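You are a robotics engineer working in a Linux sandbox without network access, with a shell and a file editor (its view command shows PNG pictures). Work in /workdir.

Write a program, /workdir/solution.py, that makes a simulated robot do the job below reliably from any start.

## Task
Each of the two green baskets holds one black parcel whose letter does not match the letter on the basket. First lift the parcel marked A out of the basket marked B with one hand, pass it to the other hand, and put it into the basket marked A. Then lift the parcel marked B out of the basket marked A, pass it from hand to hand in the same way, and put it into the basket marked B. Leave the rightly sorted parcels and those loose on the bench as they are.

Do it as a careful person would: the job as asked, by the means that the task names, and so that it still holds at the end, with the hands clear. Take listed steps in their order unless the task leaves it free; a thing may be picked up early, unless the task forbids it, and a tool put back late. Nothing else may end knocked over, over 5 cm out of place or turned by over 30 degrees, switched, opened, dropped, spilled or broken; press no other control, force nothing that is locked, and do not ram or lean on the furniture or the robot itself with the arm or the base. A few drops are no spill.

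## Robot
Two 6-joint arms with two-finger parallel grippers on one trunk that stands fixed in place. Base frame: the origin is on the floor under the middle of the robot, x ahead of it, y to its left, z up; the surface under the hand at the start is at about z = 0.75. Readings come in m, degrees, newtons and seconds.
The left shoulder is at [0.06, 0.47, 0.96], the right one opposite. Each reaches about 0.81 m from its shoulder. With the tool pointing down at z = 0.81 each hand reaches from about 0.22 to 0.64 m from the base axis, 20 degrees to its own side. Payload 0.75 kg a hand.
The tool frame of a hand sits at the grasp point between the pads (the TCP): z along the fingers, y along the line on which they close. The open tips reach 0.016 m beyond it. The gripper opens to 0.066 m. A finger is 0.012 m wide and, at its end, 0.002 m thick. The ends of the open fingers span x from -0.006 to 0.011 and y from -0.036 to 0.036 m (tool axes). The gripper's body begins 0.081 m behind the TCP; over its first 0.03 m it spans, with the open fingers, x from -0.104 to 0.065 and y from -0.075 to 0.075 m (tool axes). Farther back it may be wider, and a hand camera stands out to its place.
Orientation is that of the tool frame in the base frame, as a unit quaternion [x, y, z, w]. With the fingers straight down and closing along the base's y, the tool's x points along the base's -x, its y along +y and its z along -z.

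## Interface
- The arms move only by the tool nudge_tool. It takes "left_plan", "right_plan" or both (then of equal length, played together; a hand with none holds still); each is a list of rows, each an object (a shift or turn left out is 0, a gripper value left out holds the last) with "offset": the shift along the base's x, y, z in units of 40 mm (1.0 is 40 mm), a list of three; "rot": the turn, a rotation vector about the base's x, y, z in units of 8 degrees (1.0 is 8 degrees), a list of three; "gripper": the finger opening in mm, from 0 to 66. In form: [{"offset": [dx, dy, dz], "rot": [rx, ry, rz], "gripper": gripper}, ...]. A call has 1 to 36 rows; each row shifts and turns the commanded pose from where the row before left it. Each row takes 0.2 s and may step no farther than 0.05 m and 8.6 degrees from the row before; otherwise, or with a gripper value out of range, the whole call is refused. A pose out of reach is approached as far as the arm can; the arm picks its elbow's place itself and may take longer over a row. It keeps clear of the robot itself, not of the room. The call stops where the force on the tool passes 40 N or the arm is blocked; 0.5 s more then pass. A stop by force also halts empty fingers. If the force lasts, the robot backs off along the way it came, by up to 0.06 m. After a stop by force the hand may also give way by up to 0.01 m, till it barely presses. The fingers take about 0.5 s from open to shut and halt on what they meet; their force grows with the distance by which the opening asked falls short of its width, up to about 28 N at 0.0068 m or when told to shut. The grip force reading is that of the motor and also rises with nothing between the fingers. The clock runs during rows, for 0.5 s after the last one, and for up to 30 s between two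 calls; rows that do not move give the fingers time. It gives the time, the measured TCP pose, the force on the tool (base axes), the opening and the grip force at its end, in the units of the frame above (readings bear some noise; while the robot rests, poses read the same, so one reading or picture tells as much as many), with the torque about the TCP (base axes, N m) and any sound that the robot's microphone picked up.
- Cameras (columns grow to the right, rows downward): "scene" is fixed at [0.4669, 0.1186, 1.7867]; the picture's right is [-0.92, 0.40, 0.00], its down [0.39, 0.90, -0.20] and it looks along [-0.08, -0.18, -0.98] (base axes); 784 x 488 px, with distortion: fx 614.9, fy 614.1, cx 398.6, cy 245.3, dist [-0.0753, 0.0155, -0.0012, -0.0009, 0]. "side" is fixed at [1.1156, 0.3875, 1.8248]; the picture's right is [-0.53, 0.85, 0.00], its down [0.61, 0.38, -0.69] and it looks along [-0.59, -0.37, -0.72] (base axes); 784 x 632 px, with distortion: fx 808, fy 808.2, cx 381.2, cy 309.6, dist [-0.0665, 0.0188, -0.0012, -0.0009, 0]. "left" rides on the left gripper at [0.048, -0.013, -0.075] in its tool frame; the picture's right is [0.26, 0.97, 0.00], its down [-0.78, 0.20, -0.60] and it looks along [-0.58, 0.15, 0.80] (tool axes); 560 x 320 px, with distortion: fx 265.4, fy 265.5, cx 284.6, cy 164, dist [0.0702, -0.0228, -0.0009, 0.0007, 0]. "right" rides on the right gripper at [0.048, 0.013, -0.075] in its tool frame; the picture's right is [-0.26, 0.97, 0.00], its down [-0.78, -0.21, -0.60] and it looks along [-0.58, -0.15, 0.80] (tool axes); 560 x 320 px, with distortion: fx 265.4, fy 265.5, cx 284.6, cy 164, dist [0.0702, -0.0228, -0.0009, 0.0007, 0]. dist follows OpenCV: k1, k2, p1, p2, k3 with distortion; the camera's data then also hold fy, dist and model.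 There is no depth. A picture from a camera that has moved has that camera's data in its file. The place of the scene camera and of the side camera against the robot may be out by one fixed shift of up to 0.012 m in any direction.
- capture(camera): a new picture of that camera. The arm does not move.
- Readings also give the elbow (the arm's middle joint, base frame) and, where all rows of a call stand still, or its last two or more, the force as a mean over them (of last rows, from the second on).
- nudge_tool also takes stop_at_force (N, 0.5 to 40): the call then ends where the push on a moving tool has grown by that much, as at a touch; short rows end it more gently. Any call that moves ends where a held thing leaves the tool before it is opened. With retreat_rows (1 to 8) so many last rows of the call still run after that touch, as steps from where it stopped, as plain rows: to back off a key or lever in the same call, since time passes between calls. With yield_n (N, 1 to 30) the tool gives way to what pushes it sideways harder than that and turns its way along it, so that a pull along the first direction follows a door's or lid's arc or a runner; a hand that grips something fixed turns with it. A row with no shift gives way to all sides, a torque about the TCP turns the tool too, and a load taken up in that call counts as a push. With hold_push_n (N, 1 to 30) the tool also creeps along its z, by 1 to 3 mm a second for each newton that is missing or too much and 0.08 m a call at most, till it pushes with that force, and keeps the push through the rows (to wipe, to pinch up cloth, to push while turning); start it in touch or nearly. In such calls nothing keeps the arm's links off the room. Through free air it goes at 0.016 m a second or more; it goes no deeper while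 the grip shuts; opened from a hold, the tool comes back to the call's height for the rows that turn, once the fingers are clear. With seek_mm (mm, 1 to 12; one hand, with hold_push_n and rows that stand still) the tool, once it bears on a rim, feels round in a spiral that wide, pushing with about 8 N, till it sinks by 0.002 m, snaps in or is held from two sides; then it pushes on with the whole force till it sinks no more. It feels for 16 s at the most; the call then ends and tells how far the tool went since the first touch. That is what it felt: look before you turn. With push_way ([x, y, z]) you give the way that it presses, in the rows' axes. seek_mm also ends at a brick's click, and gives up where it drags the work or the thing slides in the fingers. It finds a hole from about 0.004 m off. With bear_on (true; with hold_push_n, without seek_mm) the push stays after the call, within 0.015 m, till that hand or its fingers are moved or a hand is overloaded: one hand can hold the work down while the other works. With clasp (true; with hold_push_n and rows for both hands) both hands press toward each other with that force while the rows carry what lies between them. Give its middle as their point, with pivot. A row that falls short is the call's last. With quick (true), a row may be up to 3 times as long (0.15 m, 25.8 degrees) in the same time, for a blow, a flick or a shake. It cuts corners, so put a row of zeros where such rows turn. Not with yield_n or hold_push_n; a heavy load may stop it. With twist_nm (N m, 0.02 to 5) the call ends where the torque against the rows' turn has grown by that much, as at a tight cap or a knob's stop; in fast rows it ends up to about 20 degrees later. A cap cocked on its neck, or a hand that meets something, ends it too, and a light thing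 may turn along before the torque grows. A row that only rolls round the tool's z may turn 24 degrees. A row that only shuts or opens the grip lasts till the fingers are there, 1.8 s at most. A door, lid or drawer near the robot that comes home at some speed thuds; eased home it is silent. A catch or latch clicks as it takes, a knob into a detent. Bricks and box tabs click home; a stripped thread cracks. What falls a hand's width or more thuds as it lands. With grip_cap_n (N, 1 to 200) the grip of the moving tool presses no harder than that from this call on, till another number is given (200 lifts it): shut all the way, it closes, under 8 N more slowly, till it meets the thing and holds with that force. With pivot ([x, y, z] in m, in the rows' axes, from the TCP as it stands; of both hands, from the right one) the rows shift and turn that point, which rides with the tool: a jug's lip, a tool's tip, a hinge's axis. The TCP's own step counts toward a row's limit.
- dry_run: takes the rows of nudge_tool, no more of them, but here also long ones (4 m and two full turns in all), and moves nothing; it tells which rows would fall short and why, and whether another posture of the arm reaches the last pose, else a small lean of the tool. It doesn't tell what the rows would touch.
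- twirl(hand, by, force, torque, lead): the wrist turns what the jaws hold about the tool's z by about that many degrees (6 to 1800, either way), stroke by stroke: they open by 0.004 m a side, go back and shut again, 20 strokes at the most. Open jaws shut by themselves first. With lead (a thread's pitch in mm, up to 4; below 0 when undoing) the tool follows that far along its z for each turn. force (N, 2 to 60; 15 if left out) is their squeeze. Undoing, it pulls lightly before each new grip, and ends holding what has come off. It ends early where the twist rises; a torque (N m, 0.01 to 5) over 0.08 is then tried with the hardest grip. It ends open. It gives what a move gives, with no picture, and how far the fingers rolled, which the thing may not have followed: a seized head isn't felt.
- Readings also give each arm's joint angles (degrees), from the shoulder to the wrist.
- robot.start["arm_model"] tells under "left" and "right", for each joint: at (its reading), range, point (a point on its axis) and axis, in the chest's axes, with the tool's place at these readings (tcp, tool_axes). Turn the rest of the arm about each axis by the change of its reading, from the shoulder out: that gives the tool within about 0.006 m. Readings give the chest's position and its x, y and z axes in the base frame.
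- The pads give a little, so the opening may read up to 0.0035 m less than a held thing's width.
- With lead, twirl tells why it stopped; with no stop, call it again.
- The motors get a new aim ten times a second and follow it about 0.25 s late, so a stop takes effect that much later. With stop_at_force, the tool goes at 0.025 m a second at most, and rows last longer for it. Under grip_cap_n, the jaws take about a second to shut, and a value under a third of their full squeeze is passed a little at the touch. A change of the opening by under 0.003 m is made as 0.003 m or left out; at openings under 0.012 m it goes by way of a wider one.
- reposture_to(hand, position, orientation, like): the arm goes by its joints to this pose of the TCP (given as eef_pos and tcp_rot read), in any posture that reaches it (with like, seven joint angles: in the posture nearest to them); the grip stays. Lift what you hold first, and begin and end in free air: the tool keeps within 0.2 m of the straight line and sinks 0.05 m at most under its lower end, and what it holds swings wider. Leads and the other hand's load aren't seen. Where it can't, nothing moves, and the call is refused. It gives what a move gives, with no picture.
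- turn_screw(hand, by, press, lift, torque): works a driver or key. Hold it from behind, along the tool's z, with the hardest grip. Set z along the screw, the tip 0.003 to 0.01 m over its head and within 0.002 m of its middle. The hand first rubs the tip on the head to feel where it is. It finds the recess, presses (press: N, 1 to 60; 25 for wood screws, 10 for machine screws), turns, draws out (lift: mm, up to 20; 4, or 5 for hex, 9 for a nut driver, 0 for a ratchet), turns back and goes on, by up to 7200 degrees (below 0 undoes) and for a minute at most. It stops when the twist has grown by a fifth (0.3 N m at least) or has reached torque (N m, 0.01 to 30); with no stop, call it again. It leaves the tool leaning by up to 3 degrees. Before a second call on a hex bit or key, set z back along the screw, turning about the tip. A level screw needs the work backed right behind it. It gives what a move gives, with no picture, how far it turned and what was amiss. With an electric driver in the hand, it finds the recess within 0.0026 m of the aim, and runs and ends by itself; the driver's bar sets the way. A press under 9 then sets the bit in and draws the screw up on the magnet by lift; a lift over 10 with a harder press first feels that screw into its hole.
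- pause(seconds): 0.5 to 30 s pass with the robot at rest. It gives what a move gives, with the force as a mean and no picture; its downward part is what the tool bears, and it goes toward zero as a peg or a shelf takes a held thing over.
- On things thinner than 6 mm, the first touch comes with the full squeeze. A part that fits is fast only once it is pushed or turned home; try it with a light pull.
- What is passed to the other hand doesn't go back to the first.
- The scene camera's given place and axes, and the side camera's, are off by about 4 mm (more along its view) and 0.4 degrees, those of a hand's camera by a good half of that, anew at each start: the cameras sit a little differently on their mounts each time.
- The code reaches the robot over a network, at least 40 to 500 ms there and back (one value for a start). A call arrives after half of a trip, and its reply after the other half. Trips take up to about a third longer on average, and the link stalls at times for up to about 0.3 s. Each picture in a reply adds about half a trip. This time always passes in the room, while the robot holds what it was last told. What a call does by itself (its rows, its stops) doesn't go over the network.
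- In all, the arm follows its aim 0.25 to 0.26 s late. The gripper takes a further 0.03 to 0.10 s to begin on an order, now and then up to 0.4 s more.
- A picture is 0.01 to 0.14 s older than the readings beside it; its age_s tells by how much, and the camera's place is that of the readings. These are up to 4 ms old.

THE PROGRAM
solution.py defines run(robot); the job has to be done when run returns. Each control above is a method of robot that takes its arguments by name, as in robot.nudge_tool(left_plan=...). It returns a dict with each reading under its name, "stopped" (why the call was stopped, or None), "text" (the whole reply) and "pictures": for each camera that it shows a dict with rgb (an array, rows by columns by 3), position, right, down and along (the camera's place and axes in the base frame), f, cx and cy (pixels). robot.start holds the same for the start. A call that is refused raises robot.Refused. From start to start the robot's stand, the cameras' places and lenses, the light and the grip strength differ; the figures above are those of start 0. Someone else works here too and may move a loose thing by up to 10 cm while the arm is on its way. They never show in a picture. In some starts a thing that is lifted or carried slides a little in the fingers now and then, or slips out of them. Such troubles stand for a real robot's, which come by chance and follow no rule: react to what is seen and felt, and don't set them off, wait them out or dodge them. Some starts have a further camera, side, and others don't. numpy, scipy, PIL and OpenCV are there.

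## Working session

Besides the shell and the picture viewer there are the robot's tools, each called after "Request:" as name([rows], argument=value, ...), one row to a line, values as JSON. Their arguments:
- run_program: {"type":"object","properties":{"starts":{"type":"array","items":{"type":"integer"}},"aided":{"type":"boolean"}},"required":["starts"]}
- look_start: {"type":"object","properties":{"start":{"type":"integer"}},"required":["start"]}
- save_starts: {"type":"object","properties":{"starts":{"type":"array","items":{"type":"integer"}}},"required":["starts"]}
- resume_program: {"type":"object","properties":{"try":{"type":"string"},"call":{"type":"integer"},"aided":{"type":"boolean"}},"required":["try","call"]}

Start 0 reads:
time_s: 0.0
left_eef_pos: [0.3304, 0.1275, 1.0347]
left_tcp_rot: [0.0, 1.0, 0.005, -0.005]
left_force: [1.4, -0.5, 0.0]
left_wrist_torque: [-0.04, 0.0, 0.02]
left_opening: 0.0659
left_grip_force: 0.0
left_joint angles: [51.7, 15.9, 0.0, 73.7, 0.1, 91.3, 51.6]
left_elbow: [0.146, 0.3611, 1.2322]
right_eef_pos: [0.3662, -0.2021, 1.0358]
right_tcp_rot: [0.0, 1.0, -0.005, -0.003]
right_force: [-0.4, -0.4, -0.8]
right_wrist_torque: [0.04, -0.05, -0.02]
right_opening: 0.0659
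right_grip_force: 0.0
right_joint angles: [41.2, 9.7, 0.0, 82.2, -0.1, 88.8, 41.2]
right_elbow: [0.1421, -0.3979, 1.2459]
chest position: [-0.0, -0.0, 0.9599]
chest axes: [[1.0, 0.0, 0.0], [0.0, 1.0, 0.0], [0.0, 0.0, 1.0]]
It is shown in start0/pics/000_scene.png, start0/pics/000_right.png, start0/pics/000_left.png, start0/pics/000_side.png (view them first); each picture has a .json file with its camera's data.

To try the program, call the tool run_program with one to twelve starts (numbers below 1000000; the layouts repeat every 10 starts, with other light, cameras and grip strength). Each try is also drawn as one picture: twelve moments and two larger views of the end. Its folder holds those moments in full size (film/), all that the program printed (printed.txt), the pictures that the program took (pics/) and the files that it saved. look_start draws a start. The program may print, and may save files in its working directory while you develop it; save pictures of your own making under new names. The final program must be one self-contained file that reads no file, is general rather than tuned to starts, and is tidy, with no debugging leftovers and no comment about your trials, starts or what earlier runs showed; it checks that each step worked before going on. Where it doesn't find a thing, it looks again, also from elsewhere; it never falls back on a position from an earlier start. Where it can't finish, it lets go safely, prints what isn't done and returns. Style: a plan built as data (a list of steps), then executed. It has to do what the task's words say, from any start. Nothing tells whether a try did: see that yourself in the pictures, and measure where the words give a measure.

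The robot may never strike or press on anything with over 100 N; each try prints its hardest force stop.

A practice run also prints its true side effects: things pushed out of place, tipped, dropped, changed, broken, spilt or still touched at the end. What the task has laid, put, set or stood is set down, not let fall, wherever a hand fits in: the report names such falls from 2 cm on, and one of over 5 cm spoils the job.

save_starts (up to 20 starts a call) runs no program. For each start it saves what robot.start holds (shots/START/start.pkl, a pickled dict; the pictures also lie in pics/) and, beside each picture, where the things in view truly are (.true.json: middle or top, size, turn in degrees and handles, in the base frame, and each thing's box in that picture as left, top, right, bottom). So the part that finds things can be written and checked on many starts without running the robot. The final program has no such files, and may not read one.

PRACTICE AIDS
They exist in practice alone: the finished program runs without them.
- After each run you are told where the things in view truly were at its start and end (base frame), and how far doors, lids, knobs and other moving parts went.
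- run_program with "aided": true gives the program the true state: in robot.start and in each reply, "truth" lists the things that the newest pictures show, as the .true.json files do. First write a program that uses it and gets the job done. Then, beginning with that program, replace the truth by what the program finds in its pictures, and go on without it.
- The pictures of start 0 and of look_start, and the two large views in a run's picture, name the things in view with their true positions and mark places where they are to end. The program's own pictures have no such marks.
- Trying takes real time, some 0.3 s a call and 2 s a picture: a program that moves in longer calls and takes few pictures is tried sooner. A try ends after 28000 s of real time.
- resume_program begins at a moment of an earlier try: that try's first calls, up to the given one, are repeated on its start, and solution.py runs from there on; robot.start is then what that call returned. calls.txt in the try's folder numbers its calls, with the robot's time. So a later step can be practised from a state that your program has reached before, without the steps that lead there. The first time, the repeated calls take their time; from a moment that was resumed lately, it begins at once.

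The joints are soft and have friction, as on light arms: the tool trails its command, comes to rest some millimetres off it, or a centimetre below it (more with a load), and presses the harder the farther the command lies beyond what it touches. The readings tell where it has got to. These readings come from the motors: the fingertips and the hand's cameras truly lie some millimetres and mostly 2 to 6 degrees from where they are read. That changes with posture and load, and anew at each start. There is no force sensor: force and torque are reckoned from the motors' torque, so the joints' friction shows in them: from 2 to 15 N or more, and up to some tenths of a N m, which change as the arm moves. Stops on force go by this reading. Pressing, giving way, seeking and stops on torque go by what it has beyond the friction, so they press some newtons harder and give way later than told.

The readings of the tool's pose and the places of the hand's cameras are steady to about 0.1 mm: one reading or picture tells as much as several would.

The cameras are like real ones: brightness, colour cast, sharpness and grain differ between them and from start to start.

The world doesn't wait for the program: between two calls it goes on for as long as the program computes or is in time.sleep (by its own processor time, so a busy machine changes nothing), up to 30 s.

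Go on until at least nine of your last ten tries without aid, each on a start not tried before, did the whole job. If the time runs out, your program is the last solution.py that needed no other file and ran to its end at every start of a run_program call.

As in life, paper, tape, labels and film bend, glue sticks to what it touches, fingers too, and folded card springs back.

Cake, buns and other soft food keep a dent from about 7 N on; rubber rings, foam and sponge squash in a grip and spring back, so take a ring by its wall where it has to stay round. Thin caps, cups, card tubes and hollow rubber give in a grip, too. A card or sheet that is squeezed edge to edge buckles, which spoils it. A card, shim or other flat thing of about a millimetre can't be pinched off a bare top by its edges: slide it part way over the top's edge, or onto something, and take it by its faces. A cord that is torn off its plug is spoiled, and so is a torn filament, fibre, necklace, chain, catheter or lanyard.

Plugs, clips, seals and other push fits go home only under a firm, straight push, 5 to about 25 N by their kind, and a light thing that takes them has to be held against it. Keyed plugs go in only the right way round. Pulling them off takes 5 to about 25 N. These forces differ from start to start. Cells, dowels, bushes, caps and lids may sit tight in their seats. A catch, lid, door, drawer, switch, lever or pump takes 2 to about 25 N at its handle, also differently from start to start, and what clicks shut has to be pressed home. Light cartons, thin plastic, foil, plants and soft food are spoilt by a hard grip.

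```bash
cd /workdir; ls -laR . | head -50; cat start0/pics/*.json; nproc; python3 -c "import sys, numpy, scipy, cv2, PIL; print(sys.version, numpy.__version__, scipy.__version__, cv2.__version__, PIL.__version__)"; pip list 2>/dev/null
```

```text
.:
total 16
drwxr-xr-x  4 agent agent 4096 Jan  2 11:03 .
drwxr-xr-x 22 root  root  4096 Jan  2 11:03 ..
drwxr-xr-x  2 agent agent 4096 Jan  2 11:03 pics
drwxr-xr-x  3 agent agent 4096 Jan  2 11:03 start0

./pics:
total 8
drwxr-xr-x 2 agent agent 4096 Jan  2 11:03 .
drwxr-xr-x 4 agent agent 4096 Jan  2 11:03 ..

./start0:
total 12
drwxr-xr-x 3 agent agent 4096 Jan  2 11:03 .
drwxr-xr-x 4 agent agent 4096 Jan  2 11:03 ..
drwxr-xr-x 2 agent agent 4096 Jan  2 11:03 pics

./start0/pics:
total 1896
drwxr-xr-x 2 agent agent   4096 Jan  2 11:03 .
drwxr-xr-x 3 agent agent   4096 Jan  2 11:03 ..
-rw-r--r-- 1 agent agent    274 Jan  1  1970 000_left.json
-rw-r--r-- 1 agent agent 280275 Jan  1  1970 000_left.png
-rw-r--r-- 1 agent agent    277 Jan  1  1970 000_right.json
-rw-r--r-- 1 agent agent 291508 Jan  1  1970 000_right.png
-rw-r--r-- 1 agent agent    276 Jan  1  1970 000_scene.json
-rw-r--r-- 1 agent agent 598716 Jan  1  1970 000_scene.png
-rw-r--r-- 1 agent agent    277 Jan  1  1970 000_side.json
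-rw-r--r-- 1 agent agent 737264 Jan  1  1970 000_side.png
{"position": [0.2836, 0.1145, 1.1096], "right": [-0.2545, 0.967, 0.013], "down": [0.7821, 0.1979, 0.5909], "along": [0.5689, 0.1606, -0.8066], "f": 265.4, "cx": 284.6, "cy": 164.0, "fy": 265.5, "dist": [0.0702, -0.0228, -0.0009, 0.0007, 0], "model": "radial", "age_s": 0.02}{"position": [0.3201, -0.1894, 1.1106], "right": [0.2566, 0.9665, -0.0117], "down": [0.78, -0.1999, 0.593], "along": [0.5707, -0.1613, -0.8051], "f": 265.4, "cx": 284.6, "cy": 164.0, "fy": 265.5, "dist": [0.0702, -0.0228, -0.0009, 0.0007, 0], "model": "radial", "age_s": 0.042}{"position": [0.4669, 0.1186, 1.7867], "right": [-0.9179, 0.3968, 0.0], "down": [0.389, 0.8999, -0.197], "along": [-0.0782, -0.1808, -0.9804], "f": 614.9, "cx": 398.6, "cy": 245.3, "fy": 614.1, "dist": [-0.0753, 0.0155, -0.0012, -0.0009, 0], "model": "radial", "age_s": 0.032}{"position": [1.1156, 0.3875, 1.8248], "right": [-0.531, 0.8474, 0.0], "down": [0.6107, 0.3827, -0.6932], "along": [-0.5874, -0.3681, -0.7207], "f": 808.0, "cx": 381.2, "cy": 309.6, "fy": 808.2, "dist": [-0.0665, 0.0188, -0.0012, -0.0009, 0], "model": "radial", "age_s": 0.092}2
3.13.15 (main, Aug  5 2026, 12:25:43) [GCC 15.3.0] 2.3.5 1.16.1 4.12.0 12.3.0
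```

View /workdir/start0/pics/000_scene.png

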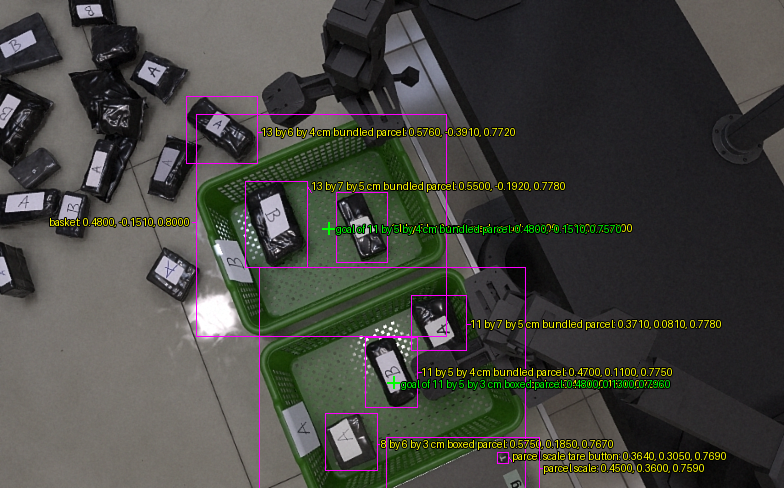

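View /workdir/start0/pics/000_side.png

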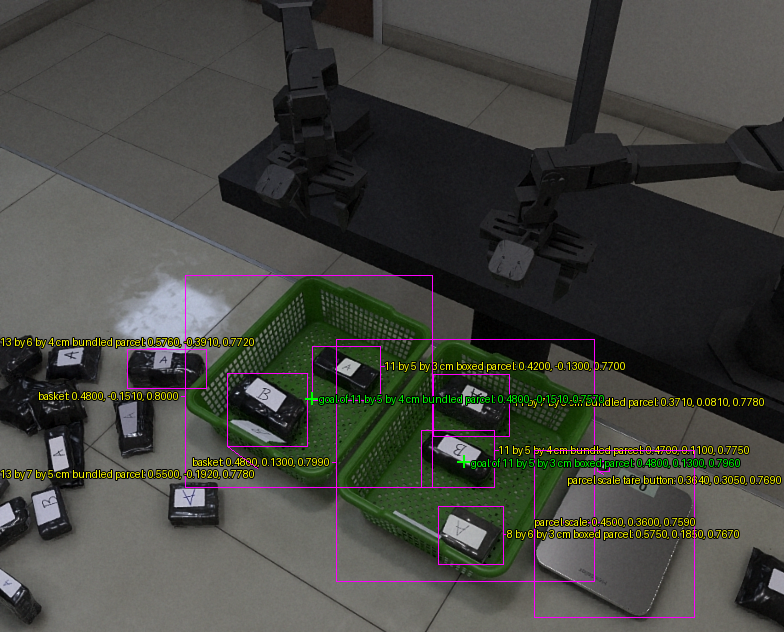

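View /workdir/start0/pics/000_left.png

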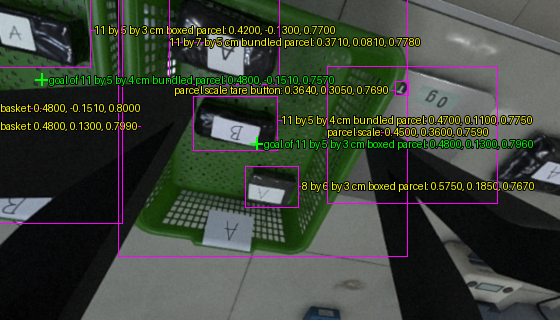

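View /workdir/start0/pics/000_right.png

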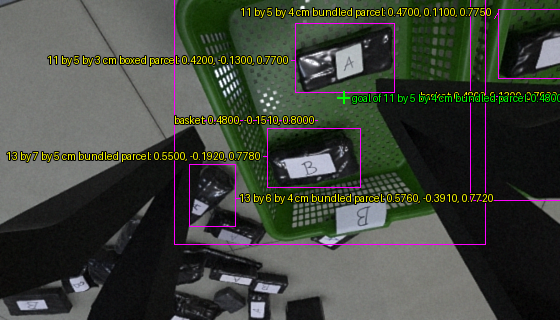

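Request:
save_starts(starts=[0,1,2,3,4,5,6,7,8,9,10,11,12,13,14,15,16,17,18,19])

```text
shots/0: start.pkl, pics/000_scene.true.json, pics/000_right.true.json, pics/000_left.true.json, pics/000_side.true.json
shots/1: start.pkl, pics/000_scene.true.json, pics/000_right.true.json, pics/000_left.true.json, pics/000_side.true.json
shots/2: start.pkl, pics/000_scene.true.json, pics/000_right.true.json, pics/000_left.true.json, pics/000_side.true.json
shots/3: start.pkl, pics/000_scene.true.json, pics/000_right.true.json, pics/000_left.true.json, pics/000_side.true.json
shots/4: start.pkl, pics/000_scene.true.json, pics/000_right.true.json, pics/000_left.true.json, pics/000_side.true.json
shots/5: start.pkl, pics/000_scene.true.json, pics/000_right.true.json, pics/000_left.true.json, pics/000_side.true.json
shots/6: start.pkl, pics/000_scene.true.json, pics/000_right.true.json, pics/000_left.true.json, pics/000_side.true.json
shots/7: start.pkl, pics/000_scene.true.json, pics/000_right.true.json, pics/000_left.true.json, pics/000_side.true.json
shots/8: start.pkl, pics/000_scene.true.json, pics/000_right.true.json, pics/000_left.true.json, pics/000_side.true.json
shots/9: start.pkl, pics/000_scene.true.json, pics/000_right.true.json, pics/000_left.true.json, pics/000_side.true.json
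shots/10: start.pkl, pics/000_scene.true.json, pics/000_right.true.json, pics/000_left.true.json, pics/000_side.true.json
shots/11: start.pkl, pics/000_scene.true.json, pics/000_right.true.json, pics/000_left.true.json, pics/000_side.true.json
shots/12: start.pkl, pics/000_scene.true.json, pics/000_right.true.json, pics/000_left.true.json, pics/000_side.true.json
shots/13: start.pkl, pics/000_scene.true.json, pics/000_right.true.json, pics/000_left.true.json, pics/000_side.true.json
shots/14: start.pkl, pics/000_scene.true.json, pics/000_right.true.json, pics/000_left.true.json, pics/000_side.true.json
shots/15: start.pkl, pics/000_scene.true.json, pics/000_right.true.json, pics/000_left.true.json, pics/000_side.true.json
shots/16: start.pkl, pics/000_scene.true.json, pics/000_right.true.json, pics/000_left.true.json, pics/000_side.true.json
shots/17: start.pkl, pics/000_scene.true.json, pics/000_right.true.json, pics/000_left.true.json, pics/000_side.true.json
shots/18: start.pkl, pics/000_scene.true.json, pics/000_right.true.json, pics/000_left.true.json, pics/000_side.true.json
shots/19: start.pkl, pics/000_scene.true.json, pics/000_right.true.json, pics/000_left.true.json, pics/000_side.true.json
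```

```bash
cd /workdir; ls -la shots/0 shots/0/pics; cat shots/0/pics/000_scene.true.json; python3 -c "
import pickle, numpy as np
d=pickle.load(open('shots/0/start.pkl','rb'))
def show(d,ind=0):
    for k,v in d.items():
        if isinstance(v,dict):
            print(' '*ind,k); show(v,ind+2)
        elif isinstance(v,np.ndarray) and v.size>20: print(' '*ind,k,v.shape,v.dtype)
        else: print(' '*ind,k,repr(v))
show(d)
"
```

```text
shots/0:
total 3640
drwxr-xr-x  3 agent agent    4096 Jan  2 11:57 .
drwxr-xr-x 22 agent agent    4096 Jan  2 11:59 ..
drwxr-xr-x  2 agent agent    4096 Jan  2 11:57 pics
-rw-r--r--  1 agent agent 3714911 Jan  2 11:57 start.pkl

shots/0/pics:
total 1940
drwxr-xr-x 2 agent agent   4096 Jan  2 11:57 .
drwxr-xr-x 3 agent agent   4096 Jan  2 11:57 ..
-rw-r--r-- 1 agent agent    274 Jan  1  1970 000_left.json
-rw-r--r-- 1 agent agent 277767 Jan  1  1970 000_left.png
-rw-r--r-- 1 agent agent   1817 Jan  1  1970 000_left.true.json
-rw-r--r-- 1 agent agent    277 Jan  1  1970 000_right.json
-rw-r--r-- 1 agent agent 295427 Jan  1  1970 000_right.png
-rw-r--r-- 1 agent agent   1763 Jan  1  1970 000_right.true.json
-rw-r--r-- 1 agent agent    276 Jan  1  1970 000_scene.json
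-rw-r--r-- 1 agent agent 604213 Jan  1  1970 000_scene.png
-rw-r--r-- 1 agent agent   1885 Jan  1  1970 000_scene.true.json
-rw-r--r-- 1 agent agent    277 Jan  1  1970 000_side.json
-rw-r--r-- 1 agent agent 757768 Jan  1  1970 000_side.png
-rw-r--r-- 1 agent agent   1886 Jan  1  1970 000_side.true.json
{"time_s": 0.0, "things": [{"name": "11 by 5 by 3 cm boxed parcel", "centre": [0.42, -0.13, 0.77], "size": [0.109, 0.047, 0.033], "yaw": -90.0, "tilt": 0, "foot_top_z": [0.754, 0.787], "box": [336, 192, 387, 262]}, {"name": "basket", "centre": [0.48, 0.13, 0.799], "size": [0.269, 0.342, 0.099], "yaw": -90.0, "tilt": 0, "foot_top_z": [0.75, 0.849], "box": [259, 267, 525, 500]}, {"name": "11 by 5 by 4 cm bundled parcel", "centre": [0.47, 0.11, 0.775], "size": [0.109, 0.05, 0.042], "yaw": -90.0, "tilt": 0, "foot_top_z": [0.754, 0.796], "box": [365, 337, 417, 407]}, {"name": "basket", "centre": [0.48, -0.151, 0.8], "size": [0.269, 0.342, 0.1], "yaw": -90.0, "tilt": 0, "foot_top_z": [0.75, 0.85], "box": [196, 114, 446, 336]}, {"name": "11 by 7 by 5 cm bundled parcel", "centre": [0.371, 0.081, 0.778], "size": [0.113, 0.066, 0.048], "yaw": -91.0, "tilt": 0, "foot_top_z": [0.754, 0.802], "box": [411, 295, 466, 350]}, {"name": "parcel scale tare button", "centre": [0.364, 0.305, 0.769], "handles": [[0.364, 0.305, 0.771]], "moves": "slides", "axis": [0.0, 0.0, -1.0], "now": -0.0, "shut_open": [0.0, 0.002], "box": [497, 452, 508, 463]}, {"name": "13 by 7 by 5 cm bundled parcel", "centre": [0.55, -0.192, 0.778], "size": [0.131, 0.071, 0.048], "yaw": -92.0, "tilt": 0, "foot_top_z": [0.754, 0.802], "box": [245, 181, 307, 267]}, {"name": "8 by 6 by 3 cm boxed parcel", "centre": [0.575, 0.185, 0.767], "size": [0.076, 0.061, 0.027], "yaw": -90.0, "tilt": 0, "foot_top_z": [0.754, 0.781], "box":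 [325, 413, 377, 470]}, {"name": "parcel scale", "centre": [0.45, 0.36, 0.759], "size": [0.17, 0.22, 0.018], "yaw": -90.0, "tilt": 0, "foot_top_z": [0.75, 0.768], "box": [386, 437, 539, 501]}, {"name": "13 by 6 by 4 cm bundled parcel", "centre": [0.576, -0.391, 0.772], "size": [0.127, 0.056, 0.044], "yaw": -62.0, "tilt": 0, "foot_top_z": [0.75, 0.794], "box": [186, 96, 257, 163]}]} stopped None
 text 'time_s: 0.0\nleft_eef_pos: [0.3304, 0.1275, 1.0347]\nleft_tcp_rot: [0.0, 1.0, 0.005, -0.005]\nleft_force: [1.4, -0.5, 0.0]\nleft_wrist_torque: [-0.04, 0.0, 0.02]\nleft_opening: 0.0659\nleft_grip_force: 0.0\nleft_joint angles: [51.7, 15.9, 0.0, 73.7, 0.1, 91.3, 51.6]\nleft_elbow: [0.146, 0.3611, 1.2322]\nright_eef_pos: [0.3662, -0.2021, 1.0358]\nright_tcp_rot: [0.0, 1.0, -0.005, -0.003]\nright_force: [-0.4, -0.4, -0.8]\nright_wrist_torque: [0.04, -0.05, -0.02]\nright_opening: 0.0659\nright_grip_force: 0.0\nright_joint angles: [41.2, 9.7, 0.0, 82.2, -0.1, 88.8, 41.2]\nright_elbow: [0.1421, -0.3979, 1.2459]\nchest position: [-0.0, -0.0, 0.9599]\nchest axes: [[1.0, 0.0, 0.0], [0.0, 1.0, 0.0], [0.0, 0.0, 1.0]]'
 time_s 0.0
 left_eef_pos [0.3304, 0.1275, 1.0347]
 left_tcp_rot [0.0, 1.0, 0.005, -0.005]
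 left_force [1.4, -0.5, 0.0]
 left_wrist_torque [-0.04, 0.0, 0.02]
 left_opening 0.0659
 left_grip_force 0.0
 left_joint angles [51.7, 15.9, 0.0, 73.7, 0.1, 91.3, 51.6]
 left_elbow [0.146, 0.3611, 1.2322]
 right_eef_pos [0.3662, -0.2021, 1.0358]
 right_tcp_rot [0.0, 1.0, -0.005, -0.003]
 right_force [-0.4, -0.4, -0.8]
 right_wrist_torque [0.04, -0.05, -0.02]
 right_opening 0.0659
 right_grip_force 0.0
 right_joint angles [41.2, 9.7, 0.0, 82.2, -0.1, 88.8, 41.2]
 right_elbow [0.1421, -0.3979, 1.2459]
 chest position [-0.0, -0.0, 0.9599]
 chest axes [[1.0, 0.0, 0.0], [0.0, 1.0, 0.0], [0.0, 0.0, 1.0]]
 pictures
   scene
     position array([0.4669, 0.1186, 1.7867])
     right array([-0.9179,  0.3968,  0.    ])
     down array([ 0.389 ,  0.8999, -0.197 ])
     along array([-0.0782, -0.1808, -0.9804])
     f 614.9
     cx 398.6
     cy 245.3
     fy 614.1
     dist array([-0.0753,  0.0155, -0.0012, -0.0009,  0.    ])
     model 'radial'
     age_s 0.032
     rgb (488, 784, 3) uint8
   right
     position array([ 0.3201, -0.1894,  1.1106])
     right array([ 0.2566,  0.9665, -0.0117])
     down array([ 0.78  , -0.1999,  0.593 ])
     along array([ 0.5707, -0.1613, -0.8051])
     f 265.4
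     cx 284.6
     cy 164.0
     fy 265.5
     dist array([ 0.0702, -0.0228, -0.0009,  0.0007,  0.    ])
     model 'radial'
     age_s 0.042
     rgb (320, 560, 3) uint8
   left
     position array([0.2836, 0.1145, 1.1096])
     right array([-0.2545,  0.967 ,  0.013 ])
     down array([0.7821, 0.1979, 0.5909])
     along array([ 0.5689,  0.1606, -0.8066])
     f 265.4
     cx 284.6
     cy 164.0
     fy 265.5
     dist array([ 0.0702, -0.0228, -0.0009,  0.0007,  0.    ])
     model 'radial'
     age_s 0.02
     rgb (320, 560, 3) uint8
   side
     position array([1.1156, 0.3875, 1.8248])
     right array([-0.531 ,  0.8474,  0.    ])
     down array([ 0.6107,  0.3827, -0.6932])
     along array([-0.5874, -0.3681, -0.7207])
     f 808.0
     cx 381.2
     cy 309.6
     fy 808.2
     dist array([-0.0665,  0.0188, -0.0012, -0.0009,  0.    ])
     model 'radial'
     age_s 0.092
     rgb (632, 784, 3) uint8
 arm_model
   left
     at [51.66, 15.86, 0.0, 73.72, 0.1, 91.29, 51.58]
     range [[-175.0, 175.0], [-104.0, 70.0], [0.0, 0.0], [2.0, 178.0], [-175.0, 175.0], [-105.0, 126.0], [-175.0, 175.0]]
     point [[0.06, 0.47, -0.0481], [0.06, 0.47, 0.0], [0.06, 0.47, 0.0], [0.1464, 0.3607, 0.2723], [0.2704, 0.2039, 0.2738], [0.3325, 0.1254, 0.2745], [0.3313, 0.1266, 0.1698]]
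     axis [[0.0, 0.0, -1.0], [0.7844, 0.6203, 0.0], [0.0, 0.0, 0.0], [0.7844, 0.6203, 0.0], [-0.6203, 0.7844, -0.0073], [0.7844, 0.6203, -0.0017], [0.0108, -0.0109, 0.9999]]
     slides [False, False, False, False, False, False, False]
     tcp [0.3304, 0.1276, 0.0748]
     tool_axes [[-1.0, 0.0007, 0.01], [0.0008, 0.9999, 0.0109], [-0.01, 0.0109, -0.9999]]
   right
     at [41.24, 9.75, 0.0, 82.18, -0.15, 88.78, 41.21]
     range [[-175.0, 175.0], [-104.0, 70.0], [0.0, 0.0], [2.0, 178.0], [-175.0, 175.0], [-105.0, 126.0], [-175.0, 175.0]]
     point [[0.06, -0.47, -0.048], [0.06, -0.47, 0.0], [0.06, -0.47, 0.0], [0.1423, -0.3978, 0.2856], [0.2926, -0.2661, 0.2789], [0.3678, -0.2002, 0.2755], [0.367, -0.2012, 0.1708]]
     axis [[0.0, 0.0, 1.0], [-0.6592, 0.752, 0.0], [0.0, 0.0, 0.0], [-0.6592, 0.752, 0.0], [0.7516, 0.6588, -0.0336], [-0.6592, 0.7519, -0.0025], [-0.0077, -0.0101, -0.9999]]
     slides [False, False, False, False, False, False, False]
     tcp [0.3663, -0.2022, 0.0758]
     tool_axes [[-1.0, 0.0003, 0.0069], [0.0002, 0.9999, -0.0101], [-0.0069, -0.0101, -0.9999]]
```

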